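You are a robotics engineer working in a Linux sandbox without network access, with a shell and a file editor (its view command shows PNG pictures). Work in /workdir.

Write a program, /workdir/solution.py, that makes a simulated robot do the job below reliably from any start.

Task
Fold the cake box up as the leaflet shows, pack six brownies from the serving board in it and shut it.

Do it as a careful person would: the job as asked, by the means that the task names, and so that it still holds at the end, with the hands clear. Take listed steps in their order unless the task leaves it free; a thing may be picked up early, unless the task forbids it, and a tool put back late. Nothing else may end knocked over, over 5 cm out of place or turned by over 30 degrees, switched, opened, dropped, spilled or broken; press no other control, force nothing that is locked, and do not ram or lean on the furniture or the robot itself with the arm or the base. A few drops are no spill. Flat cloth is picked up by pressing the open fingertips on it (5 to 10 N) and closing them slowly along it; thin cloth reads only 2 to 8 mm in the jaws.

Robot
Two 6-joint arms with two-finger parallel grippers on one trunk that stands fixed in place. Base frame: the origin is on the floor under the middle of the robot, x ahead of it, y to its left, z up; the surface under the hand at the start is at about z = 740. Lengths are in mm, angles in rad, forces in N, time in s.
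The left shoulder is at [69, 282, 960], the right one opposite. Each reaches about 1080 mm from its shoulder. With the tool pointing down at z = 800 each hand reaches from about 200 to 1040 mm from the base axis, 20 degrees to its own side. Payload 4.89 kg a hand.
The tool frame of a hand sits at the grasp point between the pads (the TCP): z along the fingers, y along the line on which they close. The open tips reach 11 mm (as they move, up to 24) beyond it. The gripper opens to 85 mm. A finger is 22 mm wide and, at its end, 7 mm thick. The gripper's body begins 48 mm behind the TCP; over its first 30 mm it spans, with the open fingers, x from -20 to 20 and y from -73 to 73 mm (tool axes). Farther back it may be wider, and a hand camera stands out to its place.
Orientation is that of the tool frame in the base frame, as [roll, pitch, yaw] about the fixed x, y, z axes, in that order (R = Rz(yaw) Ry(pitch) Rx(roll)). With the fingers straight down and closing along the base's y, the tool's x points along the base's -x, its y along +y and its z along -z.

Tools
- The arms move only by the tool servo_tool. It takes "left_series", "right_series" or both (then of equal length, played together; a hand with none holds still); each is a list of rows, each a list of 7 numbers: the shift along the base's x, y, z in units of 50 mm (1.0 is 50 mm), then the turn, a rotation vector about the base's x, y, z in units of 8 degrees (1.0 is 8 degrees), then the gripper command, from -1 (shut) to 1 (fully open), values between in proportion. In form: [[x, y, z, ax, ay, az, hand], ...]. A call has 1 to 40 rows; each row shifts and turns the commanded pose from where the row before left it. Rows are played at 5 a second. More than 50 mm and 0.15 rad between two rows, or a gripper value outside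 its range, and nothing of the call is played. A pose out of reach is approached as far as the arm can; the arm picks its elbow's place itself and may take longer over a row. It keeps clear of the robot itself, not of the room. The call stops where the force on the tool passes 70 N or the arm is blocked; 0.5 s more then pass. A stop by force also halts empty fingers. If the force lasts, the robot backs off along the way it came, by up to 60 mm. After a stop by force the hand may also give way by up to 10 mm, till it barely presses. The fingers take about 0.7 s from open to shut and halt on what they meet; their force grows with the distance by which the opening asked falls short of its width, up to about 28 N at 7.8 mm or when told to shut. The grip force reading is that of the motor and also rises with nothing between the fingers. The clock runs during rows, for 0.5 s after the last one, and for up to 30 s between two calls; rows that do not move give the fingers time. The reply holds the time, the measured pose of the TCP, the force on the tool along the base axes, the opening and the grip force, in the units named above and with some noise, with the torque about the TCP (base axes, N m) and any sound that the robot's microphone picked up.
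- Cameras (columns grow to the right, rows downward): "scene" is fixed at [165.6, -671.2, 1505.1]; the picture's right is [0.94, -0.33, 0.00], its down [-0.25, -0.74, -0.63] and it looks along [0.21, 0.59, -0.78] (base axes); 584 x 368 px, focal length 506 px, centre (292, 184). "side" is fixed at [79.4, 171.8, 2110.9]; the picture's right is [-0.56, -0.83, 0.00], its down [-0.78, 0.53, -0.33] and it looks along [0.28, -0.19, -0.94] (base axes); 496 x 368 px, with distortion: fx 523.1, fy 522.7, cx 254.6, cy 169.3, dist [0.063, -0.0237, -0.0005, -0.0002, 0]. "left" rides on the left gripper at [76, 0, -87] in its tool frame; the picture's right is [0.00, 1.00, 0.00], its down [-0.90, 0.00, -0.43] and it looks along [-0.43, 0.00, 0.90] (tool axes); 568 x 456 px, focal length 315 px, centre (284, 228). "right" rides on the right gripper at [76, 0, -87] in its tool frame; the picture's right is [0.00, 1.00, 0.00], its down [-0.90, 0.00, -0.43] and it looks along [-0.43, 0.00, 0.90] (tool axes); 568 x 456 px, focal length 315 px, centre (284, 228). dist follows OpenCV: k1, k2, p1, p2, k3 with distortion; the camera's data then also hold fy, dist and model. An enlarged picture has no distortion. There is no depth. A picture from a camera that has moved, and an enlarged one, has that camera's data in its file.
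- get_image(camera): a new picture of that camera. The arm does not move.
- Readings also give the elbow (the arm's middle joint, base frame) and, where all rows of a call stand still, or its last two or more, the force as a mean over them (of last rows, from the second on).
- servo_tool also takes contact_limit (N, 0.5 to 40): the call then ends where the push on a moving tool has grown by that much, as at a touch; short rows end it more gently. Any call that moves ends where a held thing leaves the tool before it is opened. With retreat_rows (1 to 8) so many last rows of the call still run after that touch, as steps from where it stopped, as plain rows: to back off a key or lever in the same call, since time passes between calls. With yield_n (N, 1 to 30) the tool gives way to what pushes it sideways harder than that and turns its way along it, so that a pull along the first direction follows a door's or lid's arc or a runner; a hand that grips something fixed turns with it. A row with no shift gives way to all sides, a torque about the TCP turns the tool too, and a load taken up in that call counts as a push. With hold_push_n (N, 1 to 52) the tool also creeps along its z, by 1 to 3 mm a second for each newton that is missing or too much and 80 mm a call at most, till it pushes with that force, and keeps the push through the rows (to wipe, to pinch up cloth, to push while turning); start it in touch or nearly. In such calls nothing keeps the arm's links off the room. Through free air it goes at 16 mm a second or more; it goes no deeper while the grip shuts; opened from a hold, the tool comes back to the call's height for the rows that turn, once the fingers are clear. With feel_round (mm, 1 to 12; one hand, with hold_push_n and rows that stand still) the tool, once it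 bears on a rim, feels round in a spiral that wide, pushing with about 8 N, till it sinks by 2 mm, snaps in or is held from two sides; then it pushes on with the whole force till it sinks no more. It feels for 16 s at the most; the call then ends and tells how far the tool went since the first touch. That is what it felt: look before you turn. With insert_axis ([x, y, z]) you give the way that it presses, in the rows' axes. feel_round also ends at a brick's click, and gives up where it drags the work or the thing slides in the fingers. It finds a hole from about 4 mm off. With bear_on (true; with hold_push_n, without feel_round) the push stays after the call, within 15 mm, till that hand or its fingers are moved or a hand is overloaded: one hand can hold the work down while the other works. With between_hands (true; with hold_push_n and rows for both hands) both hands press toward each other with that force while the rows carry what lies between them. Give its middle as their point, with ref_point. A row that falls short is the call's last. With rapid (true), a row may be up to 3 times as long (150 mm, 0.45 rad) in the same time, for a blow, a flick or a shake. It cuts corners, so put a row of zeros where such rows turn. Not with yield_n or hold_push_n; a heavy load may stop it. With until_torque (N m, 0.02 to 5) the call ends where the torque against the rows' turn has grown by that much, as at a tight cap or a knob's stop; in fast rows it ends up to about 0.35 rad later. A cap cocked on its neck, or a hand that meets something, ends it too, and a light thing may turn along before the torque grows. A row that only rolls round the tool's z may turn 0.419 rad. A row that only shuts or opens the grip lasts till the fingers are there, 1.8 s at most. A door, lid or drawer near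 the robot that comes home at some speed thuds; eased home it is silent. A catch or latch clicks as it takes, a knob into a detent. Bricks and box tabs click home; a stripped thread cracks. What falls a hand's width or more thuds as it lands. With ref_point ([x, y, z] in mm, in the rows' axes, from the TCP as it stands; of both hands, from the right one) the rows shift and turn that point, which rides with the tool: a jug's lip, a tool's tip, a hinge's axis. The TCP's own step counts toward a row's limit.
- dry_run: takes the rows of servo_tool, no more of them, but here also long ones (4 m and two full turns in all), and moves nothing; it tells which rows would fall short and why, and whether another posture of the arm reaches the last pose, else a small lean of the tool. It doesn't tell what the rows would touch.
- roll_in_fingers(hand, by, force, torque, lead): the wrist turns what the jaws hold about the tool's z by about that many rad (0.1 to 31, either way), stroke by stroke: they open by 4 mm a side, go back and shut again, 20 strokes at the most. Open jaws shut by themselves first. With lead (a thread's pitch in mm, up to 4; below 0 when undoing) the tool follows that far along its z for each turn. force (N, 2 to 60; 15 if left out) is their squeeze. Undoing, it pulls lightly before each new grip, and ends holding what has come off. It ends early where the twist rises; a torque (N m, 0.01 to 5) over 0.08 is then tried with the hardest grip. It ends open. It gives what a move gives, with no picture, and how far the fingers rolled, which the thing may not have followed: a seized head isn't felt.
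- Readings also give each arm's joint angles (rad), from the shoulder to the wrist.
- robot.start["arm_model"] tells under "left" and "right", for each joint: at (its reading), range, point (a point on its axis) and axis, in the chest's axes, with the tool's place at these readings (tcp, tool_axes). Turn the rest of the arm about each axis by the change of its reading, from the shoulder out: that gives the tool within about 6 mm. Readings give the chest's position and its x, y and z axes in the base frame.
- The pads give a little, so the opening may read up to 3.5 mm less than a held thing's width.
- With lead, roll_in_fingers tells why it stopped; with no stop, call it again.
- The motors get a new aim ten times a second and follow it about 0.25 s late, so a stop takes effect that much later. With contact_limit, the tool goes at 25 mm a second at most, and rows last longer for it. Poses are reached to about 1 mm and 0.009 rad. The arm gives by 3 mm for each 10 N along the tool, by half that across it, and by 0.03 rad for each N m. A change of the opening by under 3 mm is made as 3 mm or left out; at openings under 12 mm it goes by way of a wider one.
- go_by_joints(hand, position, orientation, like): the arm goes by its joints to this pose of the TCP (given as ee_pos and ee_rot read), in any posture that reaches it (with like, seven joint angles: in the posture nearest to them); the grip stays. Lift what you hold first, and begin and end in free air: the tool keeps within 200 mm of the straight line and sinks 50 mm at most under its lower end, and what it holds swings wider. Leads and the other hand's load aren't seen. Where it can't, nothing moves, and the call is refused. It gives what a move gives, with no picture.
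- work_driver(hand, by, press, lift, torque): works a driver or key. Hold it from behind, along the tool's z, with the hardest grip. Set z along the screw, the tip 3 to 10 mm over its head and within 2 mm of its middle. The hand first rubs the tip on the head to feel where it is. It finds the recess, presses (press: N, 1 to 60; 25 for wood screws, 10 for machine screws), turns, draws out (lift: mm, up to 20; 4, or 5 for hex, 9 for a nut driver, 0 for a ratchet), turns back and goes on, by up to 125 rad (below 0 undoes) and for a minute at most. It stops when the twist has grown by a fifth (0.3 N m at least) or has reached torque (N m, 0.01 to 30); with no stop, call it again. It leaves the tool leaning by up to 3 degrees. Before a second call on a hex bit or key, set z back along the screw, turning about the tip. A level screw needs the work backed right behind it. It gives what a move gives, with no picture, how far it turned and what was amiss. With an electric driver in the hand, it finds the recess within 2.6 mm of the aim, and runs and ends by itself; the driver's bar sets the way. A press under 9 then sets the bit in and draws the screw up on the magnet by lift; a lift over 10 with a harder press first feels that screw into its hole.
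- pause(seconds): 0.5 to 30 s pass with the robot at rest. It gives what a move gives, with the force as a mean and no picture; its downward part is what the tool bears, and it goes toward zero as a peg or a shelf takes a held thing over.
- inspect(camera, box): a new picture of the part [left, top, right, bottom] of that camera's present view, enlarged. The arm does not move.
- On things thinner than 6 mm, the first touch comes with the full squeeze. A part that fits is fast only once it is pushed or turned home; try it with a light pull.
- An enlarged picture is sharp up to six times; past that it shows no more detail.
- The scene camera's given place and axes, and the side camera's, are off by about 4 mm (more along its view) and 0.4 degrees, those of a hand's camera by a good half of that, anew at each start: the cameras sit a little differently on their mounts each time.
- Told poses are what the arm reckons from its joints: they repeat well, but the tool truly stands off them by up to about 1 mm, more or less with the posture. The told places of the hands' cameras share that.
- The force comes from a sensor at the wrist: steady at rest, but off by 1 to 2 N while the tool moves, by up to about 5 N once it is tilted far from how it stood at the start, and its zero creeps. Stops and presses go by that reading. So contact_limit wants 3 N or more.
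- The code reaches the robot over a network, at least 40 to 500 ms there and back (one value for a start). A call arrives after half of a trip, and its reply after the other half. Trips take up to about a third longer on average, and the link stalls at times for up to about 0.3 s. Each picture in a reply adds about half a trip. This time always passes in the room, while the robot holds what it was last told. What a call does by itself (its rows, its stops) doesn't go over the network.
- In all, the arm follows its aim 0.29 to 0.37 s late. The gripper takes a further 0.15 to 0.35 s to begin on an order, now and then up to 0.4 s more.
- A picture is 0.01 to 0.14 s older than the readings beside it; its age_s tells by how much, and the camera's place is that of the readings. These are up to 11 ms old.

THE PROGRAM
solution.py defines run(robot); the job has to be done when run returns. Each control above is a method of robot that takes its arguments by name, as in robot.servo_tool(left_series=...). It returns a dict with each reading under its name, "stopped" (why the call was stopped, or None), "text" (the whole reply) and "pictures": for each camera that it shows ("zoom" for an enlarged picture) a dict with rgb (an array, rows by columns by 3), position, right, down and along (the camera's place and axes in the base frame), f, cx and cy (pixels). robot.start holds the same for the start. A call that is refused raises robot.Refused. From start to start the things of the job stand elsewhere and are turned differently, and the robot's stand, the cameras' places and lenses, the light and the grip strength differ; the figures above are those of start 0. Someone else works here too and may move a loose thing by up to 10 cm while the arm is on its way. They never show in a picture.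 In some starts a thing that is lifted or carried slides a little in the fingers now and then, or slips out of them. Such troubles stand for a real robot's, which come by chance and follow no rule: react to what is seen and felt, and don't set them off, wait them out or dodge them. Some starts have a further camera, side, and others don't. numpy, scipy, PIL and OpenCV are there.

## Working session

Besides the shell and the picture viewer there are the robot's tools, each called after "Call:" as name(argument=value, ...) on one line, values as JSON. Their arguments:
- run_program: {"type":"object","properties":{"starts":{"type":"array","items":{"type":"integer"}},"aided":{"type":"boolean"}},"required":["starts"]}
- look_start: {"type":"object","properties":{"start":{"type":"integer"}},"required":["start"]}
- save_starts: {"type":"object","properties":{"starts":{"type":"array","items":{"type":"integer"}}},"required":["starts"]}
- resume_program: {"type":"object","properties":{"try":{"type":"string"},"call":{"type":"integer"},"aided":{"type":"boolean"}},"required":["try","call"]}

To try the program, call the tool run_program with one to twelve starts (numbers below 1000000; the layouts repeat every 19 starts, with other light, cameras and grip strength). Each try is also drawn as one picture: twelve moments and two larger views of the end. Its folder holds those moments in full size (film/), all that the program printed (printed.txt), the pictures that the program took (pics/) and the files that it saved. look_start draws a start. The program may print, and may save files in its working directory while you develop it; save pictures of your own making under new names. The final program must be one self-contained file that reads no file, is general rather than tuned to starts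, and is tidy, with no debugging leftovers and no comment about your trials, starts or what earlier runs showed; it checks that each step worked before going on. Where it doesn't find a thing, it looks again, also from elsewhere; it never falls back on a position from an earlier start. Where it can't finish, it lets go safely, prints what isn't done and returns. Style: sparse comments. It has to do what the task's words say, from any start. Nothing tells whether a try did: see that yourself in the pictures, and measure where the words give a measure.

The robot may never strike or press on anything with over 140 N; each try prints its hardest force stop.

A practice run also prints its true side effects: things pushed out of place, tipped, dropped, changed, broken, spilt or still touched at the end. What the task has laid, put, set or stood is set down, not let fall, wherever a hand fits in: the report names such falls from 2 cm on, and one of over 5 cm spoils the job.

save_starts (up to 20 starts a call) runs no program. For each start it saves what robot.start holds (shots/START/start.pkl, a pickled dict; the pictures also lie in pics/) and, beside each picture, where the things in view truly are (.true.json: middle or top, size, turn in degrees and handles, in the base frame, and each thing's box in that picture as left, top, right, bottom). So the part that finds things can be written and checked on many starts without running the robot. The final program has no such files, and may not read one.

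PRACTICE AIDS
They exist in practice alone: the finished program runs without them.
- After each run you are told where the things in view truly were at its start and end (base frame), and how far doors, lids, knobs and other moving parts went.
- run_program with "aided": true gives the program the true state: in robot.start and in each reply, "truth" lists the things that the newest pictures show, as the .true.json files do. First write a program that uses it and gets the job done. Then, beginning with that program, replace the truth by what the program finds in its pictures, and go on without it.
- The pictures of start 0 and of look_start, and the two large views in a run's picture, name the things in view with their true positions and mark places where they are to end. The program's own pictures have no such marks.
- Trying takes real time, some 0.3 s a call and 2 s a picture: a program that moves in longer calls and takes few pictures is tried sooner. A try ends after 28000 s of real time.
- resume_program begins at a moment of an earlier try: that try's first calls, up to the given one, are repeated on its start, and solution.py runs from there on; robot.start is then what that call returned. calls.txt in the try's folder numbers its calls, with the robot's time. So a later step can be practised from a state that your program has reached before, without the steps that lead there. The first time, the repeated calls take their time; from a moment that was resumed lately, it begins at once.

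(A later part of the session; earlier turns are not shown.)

Call:
run_program(starts=[10,13,16,17,19,22], aided=true)

```text
start 10: the program ran to its end; ended at 969 s after 344 calls; force stops 0; side effects: none; picture: runs/097_start10/film.png
truly, at the start (base frame, mm): cake box middle [617.0, 173.0, 742.0], turned -67.0 degrees; brownie middle [739.0, 24.0, 759.0], turned 43.0 degrees; cake box inside top [619.0, 173.0, 743.0], turned -67.0 degrees; brownie middle [788.0, 77.0, 759.0], turned 47.0 degrees; brownie middle [690.0, -28.0, 759.0], turned 50.0 degrees; brownie middle [635.0, -75.0, 759.0], turned 46.0 degrees; brownie middle [536.0, -180.0, 759.0], turned 48.0 degrees; brownie middle [585.0, -127.0, 759.0], turned 41.0 degrees; cake box left side middle [578.0, 266.0, 742.0], turned to -0.0 degrees (shut 90.0, open 0.0); cake box left front ear middle [479.0, 224.0, 742.0], turned to -0.0 degrees (shut 90.0, open 0.0); cake box left back ear middle [675.0, 307.0, 742.0], turned to 0.0 degrees (shut 90.0, open 0.0); cake box front wall middle [519.0, 132.0, 742.0], turned to -0.0 degrees (shut 90.0, open 0.0); leaflet middle [760.0, -199.0, 873.0], turned -136.0 degrees; cake box back wall middle [715.0, 214.0, 742.0], turned to -0.1 degrees (shut 90.0, open 0.0); cake box wall top middle [498.0, 123.0, 742.0], turned to 0.0 degrees (shut 90.0, open 0.0); cake box inner wall middle [478.0, 114.0, 742.0], turned to 0.0 degrees (shut 90.0, open 0.0)
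truly, at the end (base frame, mm): cake box middle [524.0, 86.0, 741.0], turned -46.0 degrees; brownie middle [471.0, 100.0, 754.0], turned 44.0 degrees; cake box inside top [526.0, 87.0, 743.0], turned -46.0 degrees; brownie middle [504.0, 66.0, 754.0], turned 43.0 degrees; brownie middle [535.0, 34.0, 754.0], turned 44.0 degrees; brownie middle [516.0, 142.0, 754.0], turned 44.0 degrees; brownie middle [548.0, 110.0, 754.0], turned 44.0 degrees; brownie middle [578.0, 75.0, 754.0], turned 44.0 degrees; cake box left back ear middle [544.0, 187.0, 761.0], turned to 89.2 degrees (shut 90.0, open 0.0); cake box left lid wing middle [475.0, 144.0, 765.0], turned to 93.5 degrees (shut 90.0, open 0.0); cake box left side middle [468.0, 145.0, 761.0], turned to 89.2 degrees (shut 90.0, open 0.0); leaflet middle [760.0, -199.0, 873.0], turned -136.0 degrees; cake box back wall middle [588.0, 146.0, 761.0], turned to 86.8 degrees (shut 90.0, open 0.0); cake box lid middle [529.0, 91.0, 779.0], turned to 94.0 degrees (shut 90.0, open 0.0); cake box right front ear middle [504.0, -13.0, 761.0], turned to 89.5 degrees (shut 90.0, open 0.0)
truly, parts that move: cake box left side turns from 90 (shut) to 0 (open) degrees: -0 at the start, -0 to 154.2 on the way, 89.2 at the end; cake box left front ear turns from 90 (shut) to 0 (open) degrees: -0 at the start, -56.9 to 160.8 on the way, 89.5 at the end; cake box left back ear turns from 90 (shut) to 0 (open) degrees: 0 at the start, -56.8 to 157.2 on the way, 89.2 at the end; cake box front wall turns from 90 (shut) to 0 (open) degrees: -0 at the start, -0 to 90.7 on the way, 89.2 at the end; cake box back wall turns from 90 (shut) to 0 (open) degrees: -0.1 at the start, -0.2 to 90.6 on the way, 86.8 at the end; cake box wall top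 turns from 90 (shut) to 0 (open) degrees: 0 at the start, 0 to 104.8 on the way, 90.8 at the end; cake box inner wall turns from 90 (shut) to 0 (open) degrees: 0 at the start, -2.4 to 106.2 on the way, 88.1 at the end; cake box right front ear turns from 90 (shut) to 0 (open) degrees: -0 at the start, -60.8 to 155.1 on the way, 89.5 at the end
LAST 7 shutting call 344 t969 bw=87 Lbe=89 Llidwg=94 Ls=89 lid=94 Rfe=90

start 13: the program ran to its end; ended at 877 s after 342 calls; force stops 0; side effects: none; picture: runs/097_start13/film.png
truly, at the start (base frame, mm): cake box middle [742.0, 198.0, 741.0], turned 135.0 degrees; brownie middle [747.0, -111.0, 759.0], turned -129.0 degrees; cake box inside top [741.0, 197.0, 743.0], turned 135.0 degrees; brownie middle [981.0, 162.0, 759.0], turned -128.0 degrees; brownie middle [838.0, 1.0, 759.0], turned -126.0 degrees; brownie middle [935.0, 107.0, 759.0], turned -135.0 degrees; brownie middle [890.0, 51.0, 759.0], turned -130.0 degrees; brownie middle [792.0, -55.0, 759.0], turned -133.0 degrees; cake box lid flap middle [528.0, -17.0, 741.0], turned to 0.0 degrees (shut 90.0, open 0.0); cake box left lid wing middle [659.0, -16.0, 741.0], turned to 0.0 degrees (shut 90.0, open 0.0); cake box lid middle [596.0, 51.0, 741.0], turned to 0.0 degrees (shut 90.0, open 0.0); cake box right side middle [671.0, 269.0, 741.0], turned to 0.0 degrees (shut 90.0, open 0.0); cake box right lid wing middle [529.0, 114.0, 741.0], turned to 0.0 degrees (shut 90.0, open 0.0); cake box right back ear middle [596.0, 194.0, 741.0], turned to 0.0 degrees (shut 90.0, open 0.0); cake box right front ear middle [747.0, 345.0, 741.0], turned to 0.0 degrees (shut 90.0, open 0.0); cake box left back ear middle [739.0, 52.0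, 741.0], turned to 0.0 degrees (shut 90.0, open 0.0)
truly, at the end (base frame, mm): cake box middle [726.0, 165.0, 741.0], turned 142.0 degrees; brownie middle [708.0, 218.0, 754.0], turned -129.0 degrees; cake box inside top [725.0, 164.0, 743.0], turned 142.0 degrees; brownie middle [744.0, 189.0, 754.0], turned -128.0 degrees; brownie middle [781.0, 161.0, 754.0], turned -128.0 degrees; brownie middle [671.0, 170.0, 754.0], turned -128.0 degrees; brownie middle [706.0, 141.0, 754.0], turned -128.0 degrees; brownie middle [745.0, 112.0, 754.0], turned -128.0 degrees
truly, parts that move: cake box lid flap turns from 90 (shut) to 0 (open) degrees: 0 at the start, 0 to 102 on the way, 85.2 at the end; cake box left lid wing turns from 90 (shut) to 0 (open) degrees: 0 at the start, 0 to 172 on the way, 92.3 at the end; cake box lid turns from 90 (shut) to 0 (open) degrees: 0 at the start, -0.6 to 94.1 on the way, 94.1 at the end; cake box right side turns from 90 (shut) to 0 (open) degrees: 0 at the start, 0 to 146.5 on the way, 89.1 at the end; cake box right lid wing turns from 90 (shut) to 0 (open) degrees: 0 at the start, 0 to 172 on the way, 91.9 at the end; cake box right back ear turns from 90 (shut) to 0 (open) degrees: 0 at the start, -27.9 to 152.6 on the way, 89.3 at the end; cake box right front ear turns from 90 (shut) to 0 (open) degrees: 0 at the start, -27.9 to 157 on the way, 89.5 at the end; cake box left back ear turns from 90 (shut) to 0 (open) degrees: 0 at the start, -30.2 to 159 on the way, 89.3 at the end
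LAST 7 shutting call 342 t877

start 16: the program ran to its end; ended at 960 s after 351 calls; force stops 0; side effects: none; picture: runs/097_start16/film.png
truly, at the start (base frame, mm): cake box middle [670.0, 213.0, 742.0], turned -47.0 degrees; brownie middle [837.0, 91.0, 759.0], turned -138.0 degrees; cake box inside top [671.0, 214.0, 743.0], turned -47.0 degrees; brownie middle [639.0, -117.0, 759.0], turned -132.0 degrees; brownie middle [885.0, 145.0, 759.0], turned -131.0 degrees; brownie middle [687.0, -64.0, 759.0], turned -136.0 degrees; brownie middle [735.0, -10.0, 759.0], turned -129.0 degrees; brownie middle [789.0, 38.0, 759.0], turned -133.0 degrees; cake box left back ear middle [678.0, 359.0, 742.0], turned to 0.0 degrees (shut 90.0, open 0.0); leaflet middle [885.0, -139.0, 873.0], turned -143.0 degrees; cake box left side middle [601.0, 287.0, 742.0], turned to -0.0 degrees (shut 90.0, open 0.0); cake box left lid wing middle [760.0, 424.0, 741.0], turned to 0.0 degrees (shut 90.0, open 0.0); cake box back wall middle [747.0, 286.0, 742.0], turned to -0.1 degrees (shut 90.0, open 0.0); cake box lid middle [821.0, 356.0, 741.0], turned to 0.1 degrees (shut 90.0, open 0.0); cake box left front ear middle [523.0, 213.0, 742.0], turned to -0.0 degrees (shut 90.0, open 0.0); cake box front wall middle [593.0, 140.0, 742.0], turned to -0.0 degrees (shut 90.0, open 0.0)
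truly, at the end (base frame, mm): cake box middle [599.0, 125.0, 741.0], turned -45.0 degrees; brownie middle [547.0, 139.0, 754.0], turned -134.0 degrees; cake box inside top [600.0, 126.0, 743.0], turned -45.0 degrees; brownie middle [579.0, 107.0, 754.0], turned -135.0 degrees; brownie middle [611.0, 74.0, 754.0], turned -135.0 degrees; brownie middle [590.0, 182.0, 754.0], turned -135.0 degrees; brownie middle [621.0, 149.0, 754.0], turned -135.0 degrees; brownie middle [652.0, 114.0, 754.0], turned -135.0 degrees; cake box left back ear middle [616.0, 226.0, 761.0], turned to 89.2 degrees (shut 90.0, open 0.0); cake box left lid wing middle [548.0, 182.0, 764.0], turned to 92.9 degrees (shut 90.0, open 0.0); cake box left side middle [541.0, 183.0, 761.0], turned to 89.2 degrees (shut 90.0, open 0.0)
truly, parts that move: cake box left back ear turns from 90 (shut) to 0 (open) degrees: 0 at the start, -38.6 to 156.9 on the way, 89.2 at the end; cake box left side turns from 90 (shut) to 0 (open) degrees: -0 at the start, -0 to 149.2 on the way, 89.2 at the end; cake box left lid wing turns from 90 (shut) to 0 (open) degrees: 0 at the start, 0 to 172 on the way, 92.9 at the end; cake box back wall turns from 90 (shut) to 0 (open) degrees: -0.1 at the start, -0.2 to 90.6 on the way, 86.8 at the end; cake box lid turns from 90 (shut) to 0 (open) degrees: 0.1 at the start, -0.6 to 94.2 on the way, 94.2 at the end; cake box left front ear turns from 90 (shut) to 0 (open) degrees: -0 at the start, -38.7 to 157.5 on the way, 89.5 at the end; cake box front wall turns from 90 (shut) to 0 (open) degrees: -0 at the start, -0 to 91 on the way, 89.2 at the end; cake box inner wall turns from 90 (shut) to 0 (open) degrees: 0 at the start, -2.2 to 101.7 on the way, 87.4 at the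 end
LAST 7 shutting call 351 t960 Lbe=89 Llidwg=93 Ls=89

start 17: the program ran to its end; ended at 884 s after 360 calls; force stops 0; side effects: none; picture: runs/097_start17/film.png
truly, at the start (base frame, mm): cake box middle [638.0, 193.0, 741.0], turned 146.0 degrees; brownie middle [771.0, 7.0, 759.0], turned -137.0 degrees; cake box inside top [637.0, 192.0, 743.0], turned 146.0 degrees; brownie middle [626.0, -152.0, 759.0], turned -135.0 degrees; brownie middle [818.0, 62.0, 759.0], turned -130.0 degrees; brownie middle [725.0, -48.0, 759.0], turned -132.0 degrees; brownie middle [672.0, -97.0, 759.0], turned -128.0 degrees; brownie middle [579.0, -207.0, 759.0], turned -131.0 degrees; cake box right back ear middle [495.0, 163.0, 741.0], turned to 0.0 degrees (shut 90.0, open 0.0); cake box right side middle [554.0, 250.0, 741.0], turned to 0.0 degrees (shut 90.0, open 0.0); cake box lid flap middle [467.0, -58.0, 741.0], turned to 0.0 degrees (shut 90.0, open 0.0); cake box left lid wing middle [596.0, -32.0, 741.0], turned to 0.0 degrees (shut 90.0, open 0.0); cake box back wall middle [578.0, 105.0, 741.0], turned to -0.0 degrees (shut 90.0, open 0.0); serving board middle [700.0, -74.0, 744.0], turned -133.0 degrees; cake box lid middle [521.0, 22.0, 741.0], turned to 0.0 degrees (shut 90.0, open 0.0); cake box right lid wing middle [444.0, 71.0, 741.0], turned to 0.0 degrees (shut 90.0, open 0.0)
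truly, at the end (base frame, mm): cake box middle [629.0, 141.0, 741.0], turned 140.0 degrees; brownie middle [612.0, 191.0, 754.0], turned -130.0 degrees; cake box inside top [628.0, 140.0, 743.0], turned 140.0 degrees; brownie middle [647.0, 162.0, 754.0], turned -130.0 degrees; brownie middle [682.0, 132.0, 754.0], turned -130.0 degrees; brownie middle [573.0, 147.0, 754.0], turned -130.0 degrees; brownie middle [609.0, 117.0, 754.0], turned -130.0 degrees; brownie middle [644.0, 88.0, 754.0], turned -130.0 degrees; cake box right front ear middle [639.0, 242.0, 761.0], turned to 89.5 degrees (shut 90.0, open 0.0); cake box right side middle [567.0, 194.0, 761.0], turned to 89.3 degrees (shut 90.0, open 0.0); cake box right lid wing middle [568.0, 187.0, 764.0], turned to 91.9 degrees (shut 90.0, open 0.0)
truly, parts that move: cake box right back ear turns from 90 (shut) to 0 (open) degrees: 0 at the start, -39.2 to 155 on the way, 89.2 at the end; cake box right side turns from 90 (shut) to 0 (open) degrees: 0 at the start, 0 to 149.5 on the way, 89.3 at the end; cake box lid flap turns from 90 (shut) to 0 (open) degrees: 0 at the start, 0 to 107 on the way, 85.2 at the end; cake box left lid wing turns from 90 (shut) to 0 (open) degrees: 0 at the start, 0 to 172 on the way, 92.3 at the end; cake box back wall turns from 90 (shut) to 0 (open) degrees: -0 at the start, -0.1 to 90.6 on the way, 86.8 at the end; cake box lid turns from 90 (shut) to 0 (open) degrees: 0 at the start, -0.6 to 94.1 on the way, 94.1 at the end; cake box right lid wing turns from 90 (shut) to 0 (open) degrees: 0 at the start, 0 to 172 on the way, 91.9 at the end; cake box left back ear turns from 90 (shut) to 0 (open) degrees: 0 at the start, -27.3 to 152 on the way, 89.2 at the end
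LAST 7 shutting call 360 t884 Rfe=90 Rlidwg=92 Rs=89

start 19: the program ran to its end; ended at 851 s after 351 calls; force stops 0; side effects: none; picture: runs/097_start19/film.png
truly, at the start (base frame, mm): cake box middle [374.0, -56.0, 742.0], turned 175.0 degrees; brownie middle [551.0, 113.0, 759.0], turned -96.0 degrees; cake box inside top [373.0, -57.0, 743.0], turned 175.0 degrees; brownie middle [552.0, 40.0, 759.0], turned -91.0 degrees; brownie middle [551.0, 185.0, 759.0], turned -89.0 degrees; brownie middle [545.0, -175.0, 759.0], turned -90.0 degrees; brownie middle [544.0, -31.0, 759.0], turned -87.0 degrees; brownie middle [544.0, -103.0, 759.0], turned -94.0 degrees; snowman head middle [553.0, 413.0, 767.0], turned -90.0 degrees; fir tree middle [649.0, 438.0, 790.0], turned -90.0 degrees; fence panel middle [605.0, 438.0, 766.0], turned -90.0 degrees; snowman body middle [553.0, 463.0, 766.0], turned -90.0 degrees; leaflet middle [737.0, -6.0, 873.0], turned -89.0 degrees; cake box left lid wing middle [446.0, -273.0, 741.0], turned to 0.0 degrees (shut 90.0, open 0.0); candy stick middle [553.0, 511.0, 776.0], turned -90.0 degrees; slotted rack middle [565.0, 485.0, 750.0], turned -90.0 degrees
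truly, at the end (base frame, mm): cake box middle [351.0, 61.0, 741.0], turned 180.0 degrees; brownie middle [306.0, 92.0, 754.0], turned -90.0 degrees; cake box inside top [351.0, 59.0, 743.0], turned 180.0 degrees; brownie middle [352.0, 91.0, 754.0], turned -90.0 degrees; brownie middle [398.0, 92.0, 754.0], turned -90.0 degrees; brownie middle [305.0, 32.0, 754.0], turned -90.0 degrees; brownie middle [352.0, 32.0, 754.0], turned -90.0 degrees; brownie middle [398.0, 30.0, 754.0], turned -91.0 degrees; snowman head middle [553.0, 413.0, 767.0], turned -90.0 degrees; cake box wall top middle [352.0, 144.0, 780.0], turned to 91.0 degrees (shut 90.0, open 0.0); cake box left front ear middle [410.0, 144.0, 761.0], turned to 89.5 degrees (shut 90.0, open 0.0); snowman body middle [553.0, 463.0, 766.0], turned -90.0 degrees; wafer roll middle [495.0, 485.0, 762.0], turned 0.0 degrees; cake box front wall middle [352.0, 148.0, 761.0], turned to 89.2 degrees (shut 90.0, open 0.0); cake box inner wall middle [352.0, 140.0, 761.0], turned to 88.0 degrees (shut 90.0, open 0.0); cake box lid flap middle [352.0, 136.0, 763.0], turned to 85.3 degrees (shut 90.0, open 0.0)
truly, parts that move: cake box left lid wing turns from 90 (shut) to 0 (open) degrees: 0 at the start, 0 to 172 on the way, 92.6 at the end; cake box left back ear turns from 90 (shut) to 0 (open) degrees: 0 at the start, -31.9 to 152.6 on the way, 89.2 at the end; cake box inner wall turns from 90 (shut) to 0 (open) degrees: 0 at the start, -2.4 to 109.8 on the way, 88 at the end; cake box wall top turns from 90 (shut) to 0 (open) degrees: 0 at the start, 0 to 100.4 on the way, 91 at the end; cake box front wall turns from 90 (shut) to 0 (open) degrees: -0 at the start, -0.1 to 91 on the way, 89.2 at the end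; cake box left front ear turns from 90 (shut) to 0 (open) degrees: -0 at the start, -32 to 151.6 on the way, 89.5 at the end; cake box lid flap turns from 90 (shut) to 0 (open) degrees: -0 at the start, -0 to 104.7 on the way, 85.3 at the end; cake box back wall turns from 90 (shut) to 0 (open) degrees: -0.1 at the start, -0.5 to 90.6 on the way, 86.8 at the end
LAST 7 shutting call 351 t851 fw=89 inw=88 Lfe=90 lidflap=85 wtop=91

start 22: the program ran to its end; ended at 985 s after 375 calls; force stops 0; side effects: none; picture: runs/097_start22/film.png
truly, at the start (base frame, mm): cake box middle [659.0, 134.0, 741.0], turned 113.0 degrees; brownie middle [728.0, -92.0, 759.0], turned -136.0 degrees; cake box inside top [658.0, 133.0, 743.0], turned 113.0 degrees; brownie middle [671.0, -136.0, 759.0], turned -132.0 degrees; brownie middle [779.0, -40.0, 759.0], turned -141.0 degrees; brownie middle [569.0, -238.0, 759.0], turned -135.0 degrees; brownie middle [620.0, -187.0, 759.0], turned -139.0 degrees; brownie middle [830.0, 11.0, 759.0], turned -134.0 degrees; cake box right back ear middle [523.0, 186.0, 741.0], turned to 0.0 degrees (shut 90.0, open 0.0); cake box right side middle [620.0, 227.0, 741.0], turned to 0.0 degrees (shut 90.0, open 0.0); cake box back wall middle [562.0, 93.0, 741.0], turned to -0.0 degrees (shut 90.0, open 0.0); cake box right lid wing middle [430.0, 137.0, 741.0], turned to 0.0 degrees (shut 90.0, open 0.0); serving board middle [701.0, -115.0, 744.0], turned -137.0 degrees; cake box lid middle [469.0, 53.0, 741.0], turned to 0.0 degrees (shut 90.0, open 0.0); leaflet middle [879.0, -260.0, 873.0], turned -141.0 degrees; cake box left back ear middle [602.0, 0.0, 741.0], turned to 0.0 degrees (shut 90.0, open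 0.0)
truly, at the end (base frame, mm): cake box middle [647.0, 106.0, 741.0], turned 134.0 degrees; brownie middle [638.0, 161.0, 754.0], turned -136.0 degrees; cake box inside top [646.0, 105.0, 743.0], turned 134.0 degrees; brownie middle [670.0, 128.0, 754.0], turned -136.0 degrees; brownie middle [702.0, 95.0, 754.0], turned -136.0 degrees; brownie middle [593.0, 118.0, 754.0], turned -136.0 degrees; brownie middle [625.0, 86.0, 754.0], turned -136.0 degrees; brownie middle [658.0, 52.0, 754.0], turned -136.0 degrees; cake box right side middle [590.0, 165.0, 761.0], turned to 89.1 degrees (shut 90.0, open 0.0)
truly, parts that move: cake box right back ear turns from 90 (shut) to 0 (open) degrees: 0 at the start, -46.3 to 159.7 on the way, 89.2 at the end; cake box right side turns from 90 (shut) to 0 (open) degrees: 0 at the start, 0 to 151.3 on the way, 89.1 at the end; cake box back wall turns from 90 (shut) to 0 (open) degrees: -0 at the start, -0.1 to 90.6 on the way, 86.8 at the end; cake box right lid wing turns from 90 (shut) to 0 (open) degrees: 0 at the start, 0 to 172 on the way, 92.3 at the end; cake box lid turns from 90 (shut) to 0 (open) degrees: 0 at the start, -0.6 to 93.7 on the way, 93.7 at the end; cake box left back ear turns from 90 (shut) to 0 (open) degrees: 0 at the start, -28.5 to 149.7 on the way, 89.2 at the end; cake box left lid wing turns from 90 (shut) to 0 (open) degrees: 0 at the start, 0 to 172 on the way, 92.6 at the end; cake box left side turns from 90 (shut) to 0 (open) degrees: 0 at the start, 0 to 146.8 on the way, 89.1 at the end
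LAST 7 shutting call 375 t985 Rs=89
```

```bash
cd /workdir; ls; ls dev | head -100; wc -l dev/p1.py dev/p2.py; cat dev/p1.py
```

```text
dev
pics
runs
shots
solution.py
start0
cols.py
dbg.py
e1.py
e10.py
e11.py
e12.py
e13.py
e14.py
e15.py
e16.py
e17.py
e18.py
e19.py
e2.py
e3.py
e4.py
e5.py
e6.py
e7.py
e8.py
e9.py
geo.py
kin.py
km.py
km2.py
ld.py
lib0.py
lib1.py
lib2.py
m3.py
m4.py
m5.py
mk.py
mk.sh
mock.py
mock2.py
mont.py
p1.py
p1_064.py
p1_091.py
p2.py
p2_064.py
p2_075.py
p2_084.py
p2_091.py
p2_old.py
rect.py
smoke.py
t1.py
t2.py
t3.py
t4.py
t5.py
t6.py
t7.py
t_ear.py
t_h.py
t_low.py
t_reg.py
t_rim.py
t_sv.py
t_sv2.py
t_sv3.py
t_sv4.py
t_v.py
t_wood.py
t_wood2.py
t_wood3.py
t_wood4.py
tb.py
tb2.py
top.py
tv.py
x_creep.py
x_exp.py
x_pk.py
x_roll.py
x_shut.py
x_tr.py
x_v.py
  516 dev/p1.py
  634 dev/p2.py
 1150 total
"""Fold the cake box as its leaflet shows, pack six brownies in it and shut it.

One hand holds the card down while the other folds. Card springs back, so each crease is
bent well past the angle at which it is to rest. Lengths are in mm, angles in degrees.
"""
import re
from contextlib import suppress
from itertools import product

import cv2
import numpy as np
from scipy.optimize import least_squares
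from scipy.spatial.transform import Rotation

TABLE = 740.0
NEAR, BACK, UP = np.eye(3)

# The blank in its own frame: x across, y toward the lid, z up from the table.
CARD = 3.0
SIDE_HINGE, SIDE_WIDTH = 81.3, 39.7
EAR_HINGE = 83.0
FRONT_HINGE, BACK_HINGE, WALL = -86.5, 86.6, 39.0
WING_HINGE, WING_WIDTH = 77.0, 31.5
LID_LENGTH, FLAP_WIDTH = 163.2, 30.2
FLAP_HINGE = BACK_HINGE + WALL + LID_LENGTH

BROWNIE, BROWNIE_HEIGHT = 38.0, 22.0
BOARD_LENGTH, BOARD_WIDTH, BOARD_HEIGHT = 440.0, 75.0, 8.0

# Half the breadth of a fingertip, measured across the line on which the fingers close.
FINGER = 11.0


class Stuck(Exception):
    """A step did not work out."""


def sin(angle):
    return np.sin(np.radians(angle))


def cos(angle):
    return np.cos(np.radians(angle))


def polar(radius, angle):
    return radius * np.array([cos(angle), sin(angle)])


def bearing(vector):
    return np.degrees(np.arctan2(vector[1], vector[0]))


def wrap(angle, period=360):
    return (angle + period / 2) % period - period / 2


def unit(vector):
    return np.asarray(vector, float) / np.linalg.norm(vector)


def rotation(vector):
    return Rotation.from_rotvec(vector).as_matrix()


def tip_reach(opening):
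    return np.interp(opening, [0, 20, 45, 65, 85], [23.7, 23.5, 21.5, 17.5, 11.0])


def tip_of(pose):
    return pose[0] + pose[1][:, 2] * tip_reach(pose[2])


def raised(pose, height):
    return pose[0] + UP * height, *pose[1:]


class Frame:
    """A frame on the table whose y points along `heading`; `side` = -1 mirrors its x."""

    def __init__(self, x, y, heading, side=1):
        self.origin, self.heading, self.side = np.array([x, y, TABLE]), heading, side
        self.axes = np.array([[side * sin(heading), cos(heading), 0],
                              [-side * cos(heading), sin(heading), 0], [0, 0, 1]])

    def shifted(self, dx, dy, turn=0):
        return Frame(*self.to_base([dx, dy, 0])[:2], self.heading + turn, self.side)

    def squared_to(self, other, turn=0):
        """This frame, turned by quarter turns till it points about like `other`, and on by `turn`."""
        return Frame(*self.origin[:2], other.heading + wrap(self.heading - other.heading, 90) + turn, other.side)

    def to_base(self, points):
        return np.asarray(points, float) @ self.axes.T + self.origin

    def from_base(self, points):
        return (np.asarray(points, float) - self.origin) @ self.axes

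    def patch(self, xs, ys, z):
        """A level grid of points in the base frame, with one row for each y."""
        return self.to_base(np.dstack([*np.meshgrid(xs, ys), np.full((len(ys), len(xs)), z)]))

    def pose(self, at, opening=0, lean=0, toward=BACK, camera=NEAR):
        """The hand with the middle of its fingertips at `at`, leaning to the side `toward`."""
        z = self.axes @ (-unit(toward) * sin(lean) - UP * cos(lean))
        y = unit(np.cross(z, self.axes @ camera))
        return self.to_base(at) - z * tip_reach(opening), np.c_[np.cross(y, z), y, z], opening

    def grip(self, z, opening, lean):
        """The hand round what stands at the origin, with the lowest corner of its fingertips at z."""
        return self.pose([-5 * sin(lean), 0, z + FINGER * sin(lean)], opening, lean, NEAR)

    def jaws(self, one, other):
        """The hand with the inner corners of its fingertips at two points (y, z)."""
        front, back = sorted((np.array(one, float), np.array(other, float)), key=lambda p: p[0])
        return self.pose([0, *(front + back) / 2], np.linalg.norm(back - front), -bearing(back - front))


# ---------------------------------------------------------------- arms


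class Arm:
    """Kinematics and rough shape of one arm."""

    JOINTS = [0, 1, 3, 4, 5, 6]

    def __init__(self, model, chest):
        self.zero, self.limits, self.points, self.axes = (
            np.array(model[key], float)[self.JOINTS] for key in ("at", "range", "point", "axis"))
        self.points += chest
        self.limits[2, 0] += 0.25  # short of a straight elbow
        self.axes /= np.linalg.norm(self.axes, axis=1, keepdims=True)
        self.tcp = np.add(model["tcp"], chest)
        self.tool = Rotation.from_matrix(np.transpose(model["tool_axes"])).as_matrix()

    def forward(self, joints):
        turned, shift, points, axes = np.eye(3), np.zeros(3), [], []
        for point, axis, turn in zip(self.points, self.axes,
                                     rotation(self.axes * (joints - self.zero)[:, None])):
            points.append(turned @ point + shift)
            axes.append(turned @ axis)
            shift, turned = shift + turned @ (point - turn @ point), turned @ turn
        return turned @ self.tcp + shift, turned @ self.tool, np.array(points), np.array(axes)

    def inverse(self, joints, pose):
        """Joints for the pose, near the given ones, and their margin (rad; below 0: no reach)."""
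        for _ in range(30):
            tcp, tool, points, axes = self.forward(joints)
            error = np.r_[pose[0] - tcp, 300 * Rotation.from_matrix(pose[1] @ tool.T).as_rotvec()]
            if np.linalg.norm(error) < 0.5:
                break
            jacobian = np.r_[np.cross(axes, tcp - points).T, 300 * axes.T]
            step = jacobian.T @ np.linalg.solve(jacobian @ jacobian.T + 25 * np.eye(6), error)
            joints = joints + step * min(1, 0.3 / np.abs(step).max())
        else:
            return joints, -1.0
        wrist_radius = np.linalg.norm((points[4] - points[0])[:2])
        return joints, min(*(joints - self.limits[:, 0]), *(self.limits[:, 1] - joints),
                           abs(np.sin(joints[4])), (wrist_radius - 160) / 150)

    def capsules(self, joints, opening):
        tcp, tool, points, axes = self.forward(joints)
        tip, y, spread = tip_reach(opening), opening / 2, opening / 85
        hand = [((0, 0, -80), (0, 0, -270), 42), ((40, 0, -120), (80, 0, -100), 25),
                ((-43, 0, -92), (-43, 0, -110), 22)]
        for s in (-1, 1):
            hand += [((0, s * (y + 3), tip - 8), (0, s * (y + 5), tip - 42), 12),
                     ((0, s * (y + 5), tip - 45), (0, s * 20, -70), 19),
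                     ((0, s * (y + 18), tip - 52), (0, s * (53 + 12 * spread), -62 - 22 * spread), 17)]
        out = axes[1] * np.sign(axes[1] @ (points[1] - points[0]))
        elbow = points[2] + out * ((points[1] - points[2]) @ out)
        down = axes[4] * np.sign(axes[4] @ (tcp - points[4]))
        links = [(points[4] - 15 * down, points[4] + 100 * down), (points[4], points[3] - 15 * out),
                 (points[3], points[2]), (points[2], elbow + 15 * out), (elbow, points[1])]
        return (np.r_[np.array([part[:2] for part in hand]) @ tool.T + tcp, links],
                np.r_[[part[2] for part in hand], 45, 45, 45, 62, 60])


def clearance(one, other):
    """The smallest gap between two sets of capsules."""
    u, v = np.diff(one[0], axis=1), np.diff(other[0], axis=1).transpose(1, 0, 2)
    w = one[0][:, None, 0] - other[0][None, :, 0]
    uu, vv, uv, uw, vw = ((a * b).sum(-1) for a, b in ((u, u), (v, v), (u, v), (u, w), (v, w)))
    s = np.clip((uv * vw - uw * vv) / np.maximum(uu * vv - uv * uv, 1e-6), 0, 1)
    t = np.clip((uv * s + vw) / vv, 0, 1)
    s = np.clip((uv * t - uw) / uu, 0, 1)
    gap = np.linalg.norm(w + u * s[..., None] - v * t[..., None], axis=-1)
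    return (gap - one[1][:, None] - other[1]).min()


class Hand:
    """One hand, moved through poses (TCP, tool axes, opening)."""

    def __init__(self, robot, name, readings):
        self.robot, self.name, self.readings = robot, name, readings
        self.arm = Arm(readings["arm_model"][name], readings["chest position"])
        self.aim = (*self.measured(), self.read("gripper_width").clip(0, 85))
        self.other, self.clicks = None, 0
        self.camera_error, self.wood_hues = np.zeros(6), []

    def read(self, key):
        return np.array(self.readings[f"{self.name}_{key}"], float)

    def measured(self):
        return self.read("ee_pos"), Rotation.from_euler("xyz", self.read("ee_rot")).as_matrix()

    def joints(self):
        return self.read("joint angles")[Arm.JOINTS]

    def tip(self):
        return tip_of((*self.measured(), self.aim[2]))

    def wait(self):
        self.readings.update(self.robot.pause(seconds=0.6))

    def force(self):
        self.wait()
        return self.read("mean force")

    def view(self):
        picture = self.robot.get_image(camera=self.name)["pictures"][self.name]
        view = View(picture, self.camera_error, self.wood_hues)
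        self.wood_hues = view.wood_hues
        return view

    def offset(self, shift, opening=None):
        return self.aim[0] + shift, self.aim[1], self.aim[2] if opening is None else opening

    def path(self, poses, step):
        path = [self.aim]
        for tcp, tool, opening in poses:
            tcp0, tool0, opening0 = path[-1]
            turn = Rotation.from_matrix(tool @ tool0.T).as_rotvec()
            count = int(np.ceil(max(np.linalg.norm(tcp - tcp0) / step, np.linalg.norm(turn) / 0.13, 0.5)))
            path += [(tcp0 + k * (tcp - tcp0), rotation(k * turn) @ tool0, opening0 + k * (opening - opening0))
                     for k in np.arange(1, count + 1) / count]
        return path[1:]

    def postures(self, path):
        joints = self.joints()
        for pose in path:
            joints, margin = self.arm.inverse(joints, pose)
            yield margin, self.arm.capsules(joints, pose[2])

    def ease(self, poses, other=None):
        """How well the arm goes through the poses, with the other hand where it is or at `other`.

        Below 0 it meets a joint's limit or the other arm; at 1 it has room to spare.
        """
        *_, (limit, obstacle) = self.other.postures(self.other.path([other or self.other.aim], 60))
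        postures = list(self.postures(self.path(poses, 40)))
        if other:
            postures = postures[len(self.path(poses[:1], 40)) - 1:]
        return min(1, limit / 0.4 if other else 1,
                   *(min(margin / 0.4, clearance(shape, obstacle) / 20) for margin, shape in postures))

    def move(self, *poses, **options):
        if self.ease(poses) < 0:
            raise Stuck(f"the {self.name} arm has no room for a move")
        return self.play(*poses, **options)

    def play(self, *poses, step=40, rest=0, **options):
        """Go through the poses, `step` mm a row. Tells whether a touch ended the move."""
        path = self.path(poses, step)
        path += path[-1:] * rest
        while path:
            rows = [[*(b[0] - a[0]) / 50, *Rotation.from_matrix(b[1] @ a[1].T).as_rotvec(degrees=True) / 8,
                     np.clip(b[2] / 42.5 - 1, -1, 1)] for a, b in zip([self.aim] + path, path[:40])]
            reply = self.robot.servo_tool(**{self.name + "_series": np.array(rows).tolist()}, **options)
            self.readings.update(reply)
            self.clicks += "".join(re.findall(r"heard:.*", reply["text"])).count("click")
            if not reply["stopped"]:
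                self.aim, path = path[len(rows) - 1], path[len(rows):]
                continue
            row = re.search(r"row (\d+)", reply["stopped"])
            done = min(int(row[1]), len(rows)) if row else len(rows)
            self.aim = (*self.measured(), path[done - 1][2])
            if "left the tool" in reply["stopped"]:
                path = self.path(path[done:], max(step, 5))
            elif "contact_limit" in options:
                return True
            else:
                raise Stuck(f"the {self.name} hand was stopped: {reply['stopped']}")
        return False

    def touch(self, pose):
        return self.move(pose, step=1.5, contact_limit=3)

    def press(self, force):
        self.move(self.aim, rest=5, hold_push_n=force, bear_on=True, insert_axis=[0, 0, -1])
        self.aim = (*self.measured(), self.aim[2])

    def let_go(self, shift=(0, 0, 0), step=8):
        """End a press. Its aim lay deeper than the hand, so the aim is taken anew in free air."""
        self.move(self.offset(UP * 30), self.offset(UP * 36 + shift), step=step, rest=3)
        self.aim = (*self.measured(), self.aim[2])

    def withdraw(self):
        """Set down a brownie, if one is held, let go and rise."""
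        self.aim = (*self.measured(), self.aim[2])
        if BROWNIE - 3.5 < self.aim[2] < BROWNIE:
            self.play(self.offset(UP * (TABLE + 3 - self.tip()[2])), step=3, contact_limit=4)
        self.play(self.offset(0, min(85, self.aim[2] + 12)), rest=3)
        self.play(self.offset(UP * max(0, TABLE + 220 - self.tip()[2])), step=10)

    def travel(self, pose, height=70):
        """Go to a pose, round the other hand and with the fingertips at least `height` up on the way."""
        ends = [raised(end, max(0, TABLE + height - tip_of(end)[2])) for end in (self.aim, pose)]
        ways = [[*ends, pose]]
        if self.ease(ways[0]) < 0.6:
            away = unit(((ends[0][0] + ends[1][0]) / 2 - self.other.aim[0]) * (1, 1, 0))
            ways += [[ends[0], *((end[0] + shift, *end[1:]) for end in ends), ends[1], pose]
                     for shift in (away * 50, away * 100)]
        self.move(*max(ways, key=lambda way: self.ease(way) - len(way) / 50), rest=1)


# ---------------------------------------------------------------- vision


class View:
    """A picture and its camera; `error` shifts and turns the camera in its own axes.

    `wood_hues` are the table's hues in that camera's earlier pictures.
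    """

    def __init__(self, picture, error=np.zeros(6), wood_hues=()):
        self.picture = picture
        self.place(error)
        self.rgb = np.asarray(picture["rgb"], np.float32) + 2
        smooth = np.log(cv2.GaussianBlur(self.rgb, (0, 0), 1.0))
        self.hue, self.light = smooth[..., 2] - smooth[..., 0], smooth[..., 1]
        self.green = self.light - (smooth[..., 0] + smooth[..., 2]) / 2
        lit = self.light > np.percentile(self.light, 80) - 0.6
        # The table is the warmest of the colours that fill much of the picture.
        hues = self.hue[lit]
        hue = np.percentile(hues, 4)
        for _ in range(4):
            hue = np.percentile(hues[(hues > hue - 0.1) & (hues < hue + 0.2)], 40)
        self.wood_hues = [*wood_hues, hue + 0.015]
        self.wood_hue = sorted(self.wood_hues)[len(self.wood_hues) // 4]
        wood = lit & (np.abs(self.hue - self.wood_hue) < 0.08)
        self.wood_light, self.wood_green = np.median(self.light[wood]), np.median(self.green[wood])

    def place(self, error):
        told = np.transpose([self.picture[key] for key in ("right", "down", "along")])
        self.origin = self.picture["position"] + told @ error[:3]
        self.axes = told @ rotation(error[3:])

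    def pixels(self, points):
        local = (points - self.origin) @ self.axes
        return (self.picture["f"] * local[..., :2] / np.maximum(local[..., 2:], 1)
                + [self.picture["cx"] - 0.5, self.picture["cy"] - 0.5])

    def points(self, pixels, z):
        """Where the pixels' rays meet the level z."""
        flat = (pixels - np.array([self.picture["cx"] - 0.5, self.picture["cy"] - 0.5])) / self.picture["f"]
        rays = flat @ self.axes[:, :2].T + self.axes[:, 2]
        return self.origin + rays * ((z - self.origin[2]) / rays[..., 2])[..., None]

    def sample(self, image, points):
        pixels = self.pixels(points).astype(np.float32)
        return cv2.remap(image, pixels[..., 0], pixels[..., 1], cv2.INTER_LINEAR, borderValue=[np.nan] * 4)

    def card_map(self):
        """1 on card, whose hue lies between the wood's and white, 0 elsewhere, NaN where it is dark."""
        card = np.interp(self.hue - self.wood_hue, [0, 0.26, 0.33, 0.41], [0, 1, 1, 0])
        return np.where(self.light > self.wood_light - 0.7, card, np.nan).astype(np.float32)

    def brownie_map(self):
        """Where the picture is reddish brown, like a brownie's top."""
        return ((self.light < self.wood_light - 0.15) & (self.hue < self.wood_hue + 0.33)
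                & (self.green < self.wood_green - 0.065))


def outline(*corners, z=CARD, sides=(1, -1)):
    """Points and outward normals along a line that has the card on its left, and its mirror image."""
    rows = []
    for a, b in zip(np.array(corners, float), np.array(corners[1:], float)):
        along, length = unit(b - a), np.linalg.norm(b - a)
        for t in np.arange(2 + (length - 4) % 4 / 2, length - 1.9, 4):
            x, y = a + along * t
            rows += [(s * x, y, z, s * along[1], -along[0], 0) for s in sides]
    return np.array(rows)


def side_outline(s):
    return outline((84.7, -133.5), (109, -133.5), (119.5, -113.5), (119.5, -83), (121, -83), (121, 83),
                   (119.5, 83), (119.5, 108), (109, 128), (84.7, 128), sides=[s])


def wing_outline(s):
    return outline((85, 133.1), (93, 139.6), (101, 149.6), (108.5, 163.6), (108.5, 270), (77, 282), sides=[s])


FRONT = outline((0, -169.5), (28, -169.5), (31, -172.5), (59, -172.5), (62, -169.5), (76.5, -169.5),
                (79.5, -132.3))
FRONT_WALL = outline((83.5, -125.5), (83.5, -96))
SLOTS = np.r_[outline((27, -77.3), (63.5, -77.3)), outline((63.5, -81.7), (27, -81.7))]
BACK_WALL = outline((83, 96), (83, 125.6))
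FLAP = outline((72, 288.8), (61, 319), (0, 319))
LID = np.r_[wing_outline(1), wing_outline(-1), FLAP]
BLANK = np.r_[FRONT, side_outline(1), side_outline(-1), LID]
FRONT_RIM = outline((0, -88), (80.9, -88), z=41.5)
RIM = np.r_[FRONT_RIM, outline((80.9, -88), (80.9, 80), z=41.5)]


def search(views, edges, frame, radius, turns):
    """The frame, within `radius` of the given one, in which level edges match the pictures best."""
    cell, middle = 4.0, edges[:, :3].mean(0)
    arm = int(np.linalg.norm(edges[:, :3] - middle, axis=1).max() / cell) + 5
    half = int(radius / cell) + arm
    centre = frame.to_base(middle)
    grid = centre + cell * np.dstack([*np.mgrid[-half:half + 1, -half:half + 1], np.zeros((2 * half + 1,) * 2)])
    maps = np.array([view.sample(view.card_map(), grid) for view in views]) - 0.5
    card = (np.nansum(maps, 0) / np.maximum(np.isfinite(maps).sum(0), 1)).astype(np.float32)
    best = (-1, frame)
    for turn in turns:
        axes = frame.shifted(0, 0, turn).axes
        kernel = np.zeros((2 * arm + 1,) * 2, np.float32)
        for out in (-11, -5, 5, 11):
            cells = np.rint((edges[:, :3] + out * edges[:, 3:] - middle) @ axes.T / cell).astype(int) + arm
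            np.add.at(kernel, (cells[:, 0], cells[:, 1]), -np.sign(out) / (2 * len(edges)))
        score = cv2.filter2D(card, -1, kernel)[arm:-arm, arm:-arm]
        if score.max() > best[0]:
            found = grid[arm:-arm, arm:-arm][np.unravel_index(score.argmax(), score.shape)] - axes @ middle
            best = (score.max(), Frame(*found[:2], frame.heading + turn, frame.side))
    return best


def find_edges(view, frame, edges, reach):
    """Which edge points show a step from card to wood within `reach`, and at which pixels."""
    offsets = np.arange(-reach - 2, reach + 2.1, 0.5)
    points, normals = frame.to_base(edges[:, :3]), edges[:, 3:] @ frame.axes.T
    lines = points[:, None] + normals[:, None] * offsets[:, None]
    rgb = np.mean([view.sample(view.rgb, lines + t * np.cross(UP, normals)[:, None])
                   for t in (-1.5, -0.5, 0.5, 1.5)], 0)
    red = rgb[..., 0]
    pale = (rgb[..., 2] * np.exp(-view.wood_hue) - red) / 0.33
    inside = sum(pale[:, k:k - 8] for k in range(4)) / 4
    outside = sum(pale[:, k + 5:pale.shape[1] + k - 3] for k in range(4)) / 4
    level = red[:, 1:-7]
    plausible = ((inside > 0.55 * level) & (inside < 1.6 * level) & (outside < 0.5 * level)
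                 & (red[:, 7:-1] > 0.25 * level) & (level > 0.55 * np.exp(view.wood_light)))
    step = np.nan_to_num(inside - outside)
    peak = np.where(plausible, step, 0).argmax(1).clip(1, step.shape[1] - 2)
    rows = np.arange(len(edges))
    before, top, after = (step[rows, peak + k] for k in (-1, 0, 1))
    found = plausible[rows, peak] & (top > 0.45 * level[rows, peak]) & (top >= np.maximum(before, after))
    at = offsets[peak + 4] + 0.25 * (after - before) / np.maximum(2 * top - before - after, 1e-3)
    return found, view.pixels(points + normals * at[:, None])[found]


def fit(views, frame, edges, calibrate=False):
    """Refine a frame on the edges in the views of one camera, with that camera's error if asked.

    Returns the frame, the error and which edge points were seen in their place.
    """
    error = np.zeros(6 if calibrate else 0)
    spread = np.array([100, 100, 100, 3, 3, 8, 0.005, 0.005, 0.005])[:3 + len(error)]

    def misfit(values, matches, slack):
        moved, gaps = frame.shifted(*values[:3]), []
        for view, (found, pixels) in zip(views, matches):
            if calibrate:
                view.place(values[3:])
            seen = moved.from_base(view.points(pixels, TABLE + edges[found, 2]))
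            gaps.extend(((seen - edges[found, :3]) * edges[found, 3:]).sum(1))
        return np.r_[slack * np.arctan(np.divide(gaps, slack)), 2 * values / spread]

    for reach in (14, 10, 6, 3):
        matches = [find_edges(view, frame, edges, reach) for view in views]
        values = least_squares(misfit, np.r_[0, 0, 0, error], args=(matches, reach / 2), x_scale="jac").x
        misfit(values, matches, 1)
        frame, error = frame.shifted(*values[:3]), values[3:]
    return frame, error, np.any([find_edges(view, frame, edges, 2)[0] for view in views], 0)


def firmness(edges, seen):
    """How many of the seen edge points' worth fix a frame in its worst direction."""
    points, normals = edges[seen, :3] - edges[:, :3].mean(0), edges[seen, 3:]
    rows = np.c_[normals[:, :2], np.cross(points, normals)[:, 2] / 60]
    return np.linalg.eigvalsh(rows.T @ rows)[0]


def brownie_corners(x, y, z, heading):
    """The centres of a brownie's rounded corners."""
    half = BROWNIE / 2 - 3
    return Frame(x, y, heading).to_base([(a, b, z + c) for a in (-half, half) for b in (-half, half)
                                         for c in (3, BROWNIE_HEIGHT - 3)])


def find_brownies(view, floor):
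    """Frames of the brownies in a view, fitted to their outlines; `floor` gives the level under a point."""
    tops = view.brownie_map()
    mask = (tops | (view.light < view.wood_light - 1.45)).astype(np.uint8)
    for operation in (cv2.MORPH_CLOSE, cv2.MORPH_OPEN):
        mask = cv2.morphologyEx(mask, operation, np.ones((3, 3)))
    count, labels = cv2.connectedComponents(mask)
    directions, found = polar(1, np.arange(0, 360, 10)), []
    for label in np.flatnonzero(np.bincount(labels[tops], minlength=count)[1:] > 30) + 1:
        pixels = np.argwhere(labels == label)[:, ::-1].astype(float)
        middle = view.points(pixels.mean(0), TABLE + 15)
        scale = (middle - view.origin) @ view.axes[:, 2] / view.picture["f"]
        if not (scale > 0 and 0.5 < len(pixels) * (scale / BROWNIE) ** 2 < 3):
            continue
        z, extent = floor(middle), (pixels @ directions).max(0)

        def misfit(values):
            corners = view.pixels(brownie_corners(*values[:2], z, values[2]))
            return (extent - (corners @ directions).max(0)) * scale - values[3]

        best = min((least_squares(misfit, [*middle[:2], turn, 0], loss="soft_l1") for turn in (0, 30, 60)),
                   key=lambda result: result.cost)
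        if best.fun.std() < 0.8 + scale / 2 and abs(best.x[3] - 2) < 1.5 + scale:
            found.append(Frame(*best.x[:3]))
    return found
```

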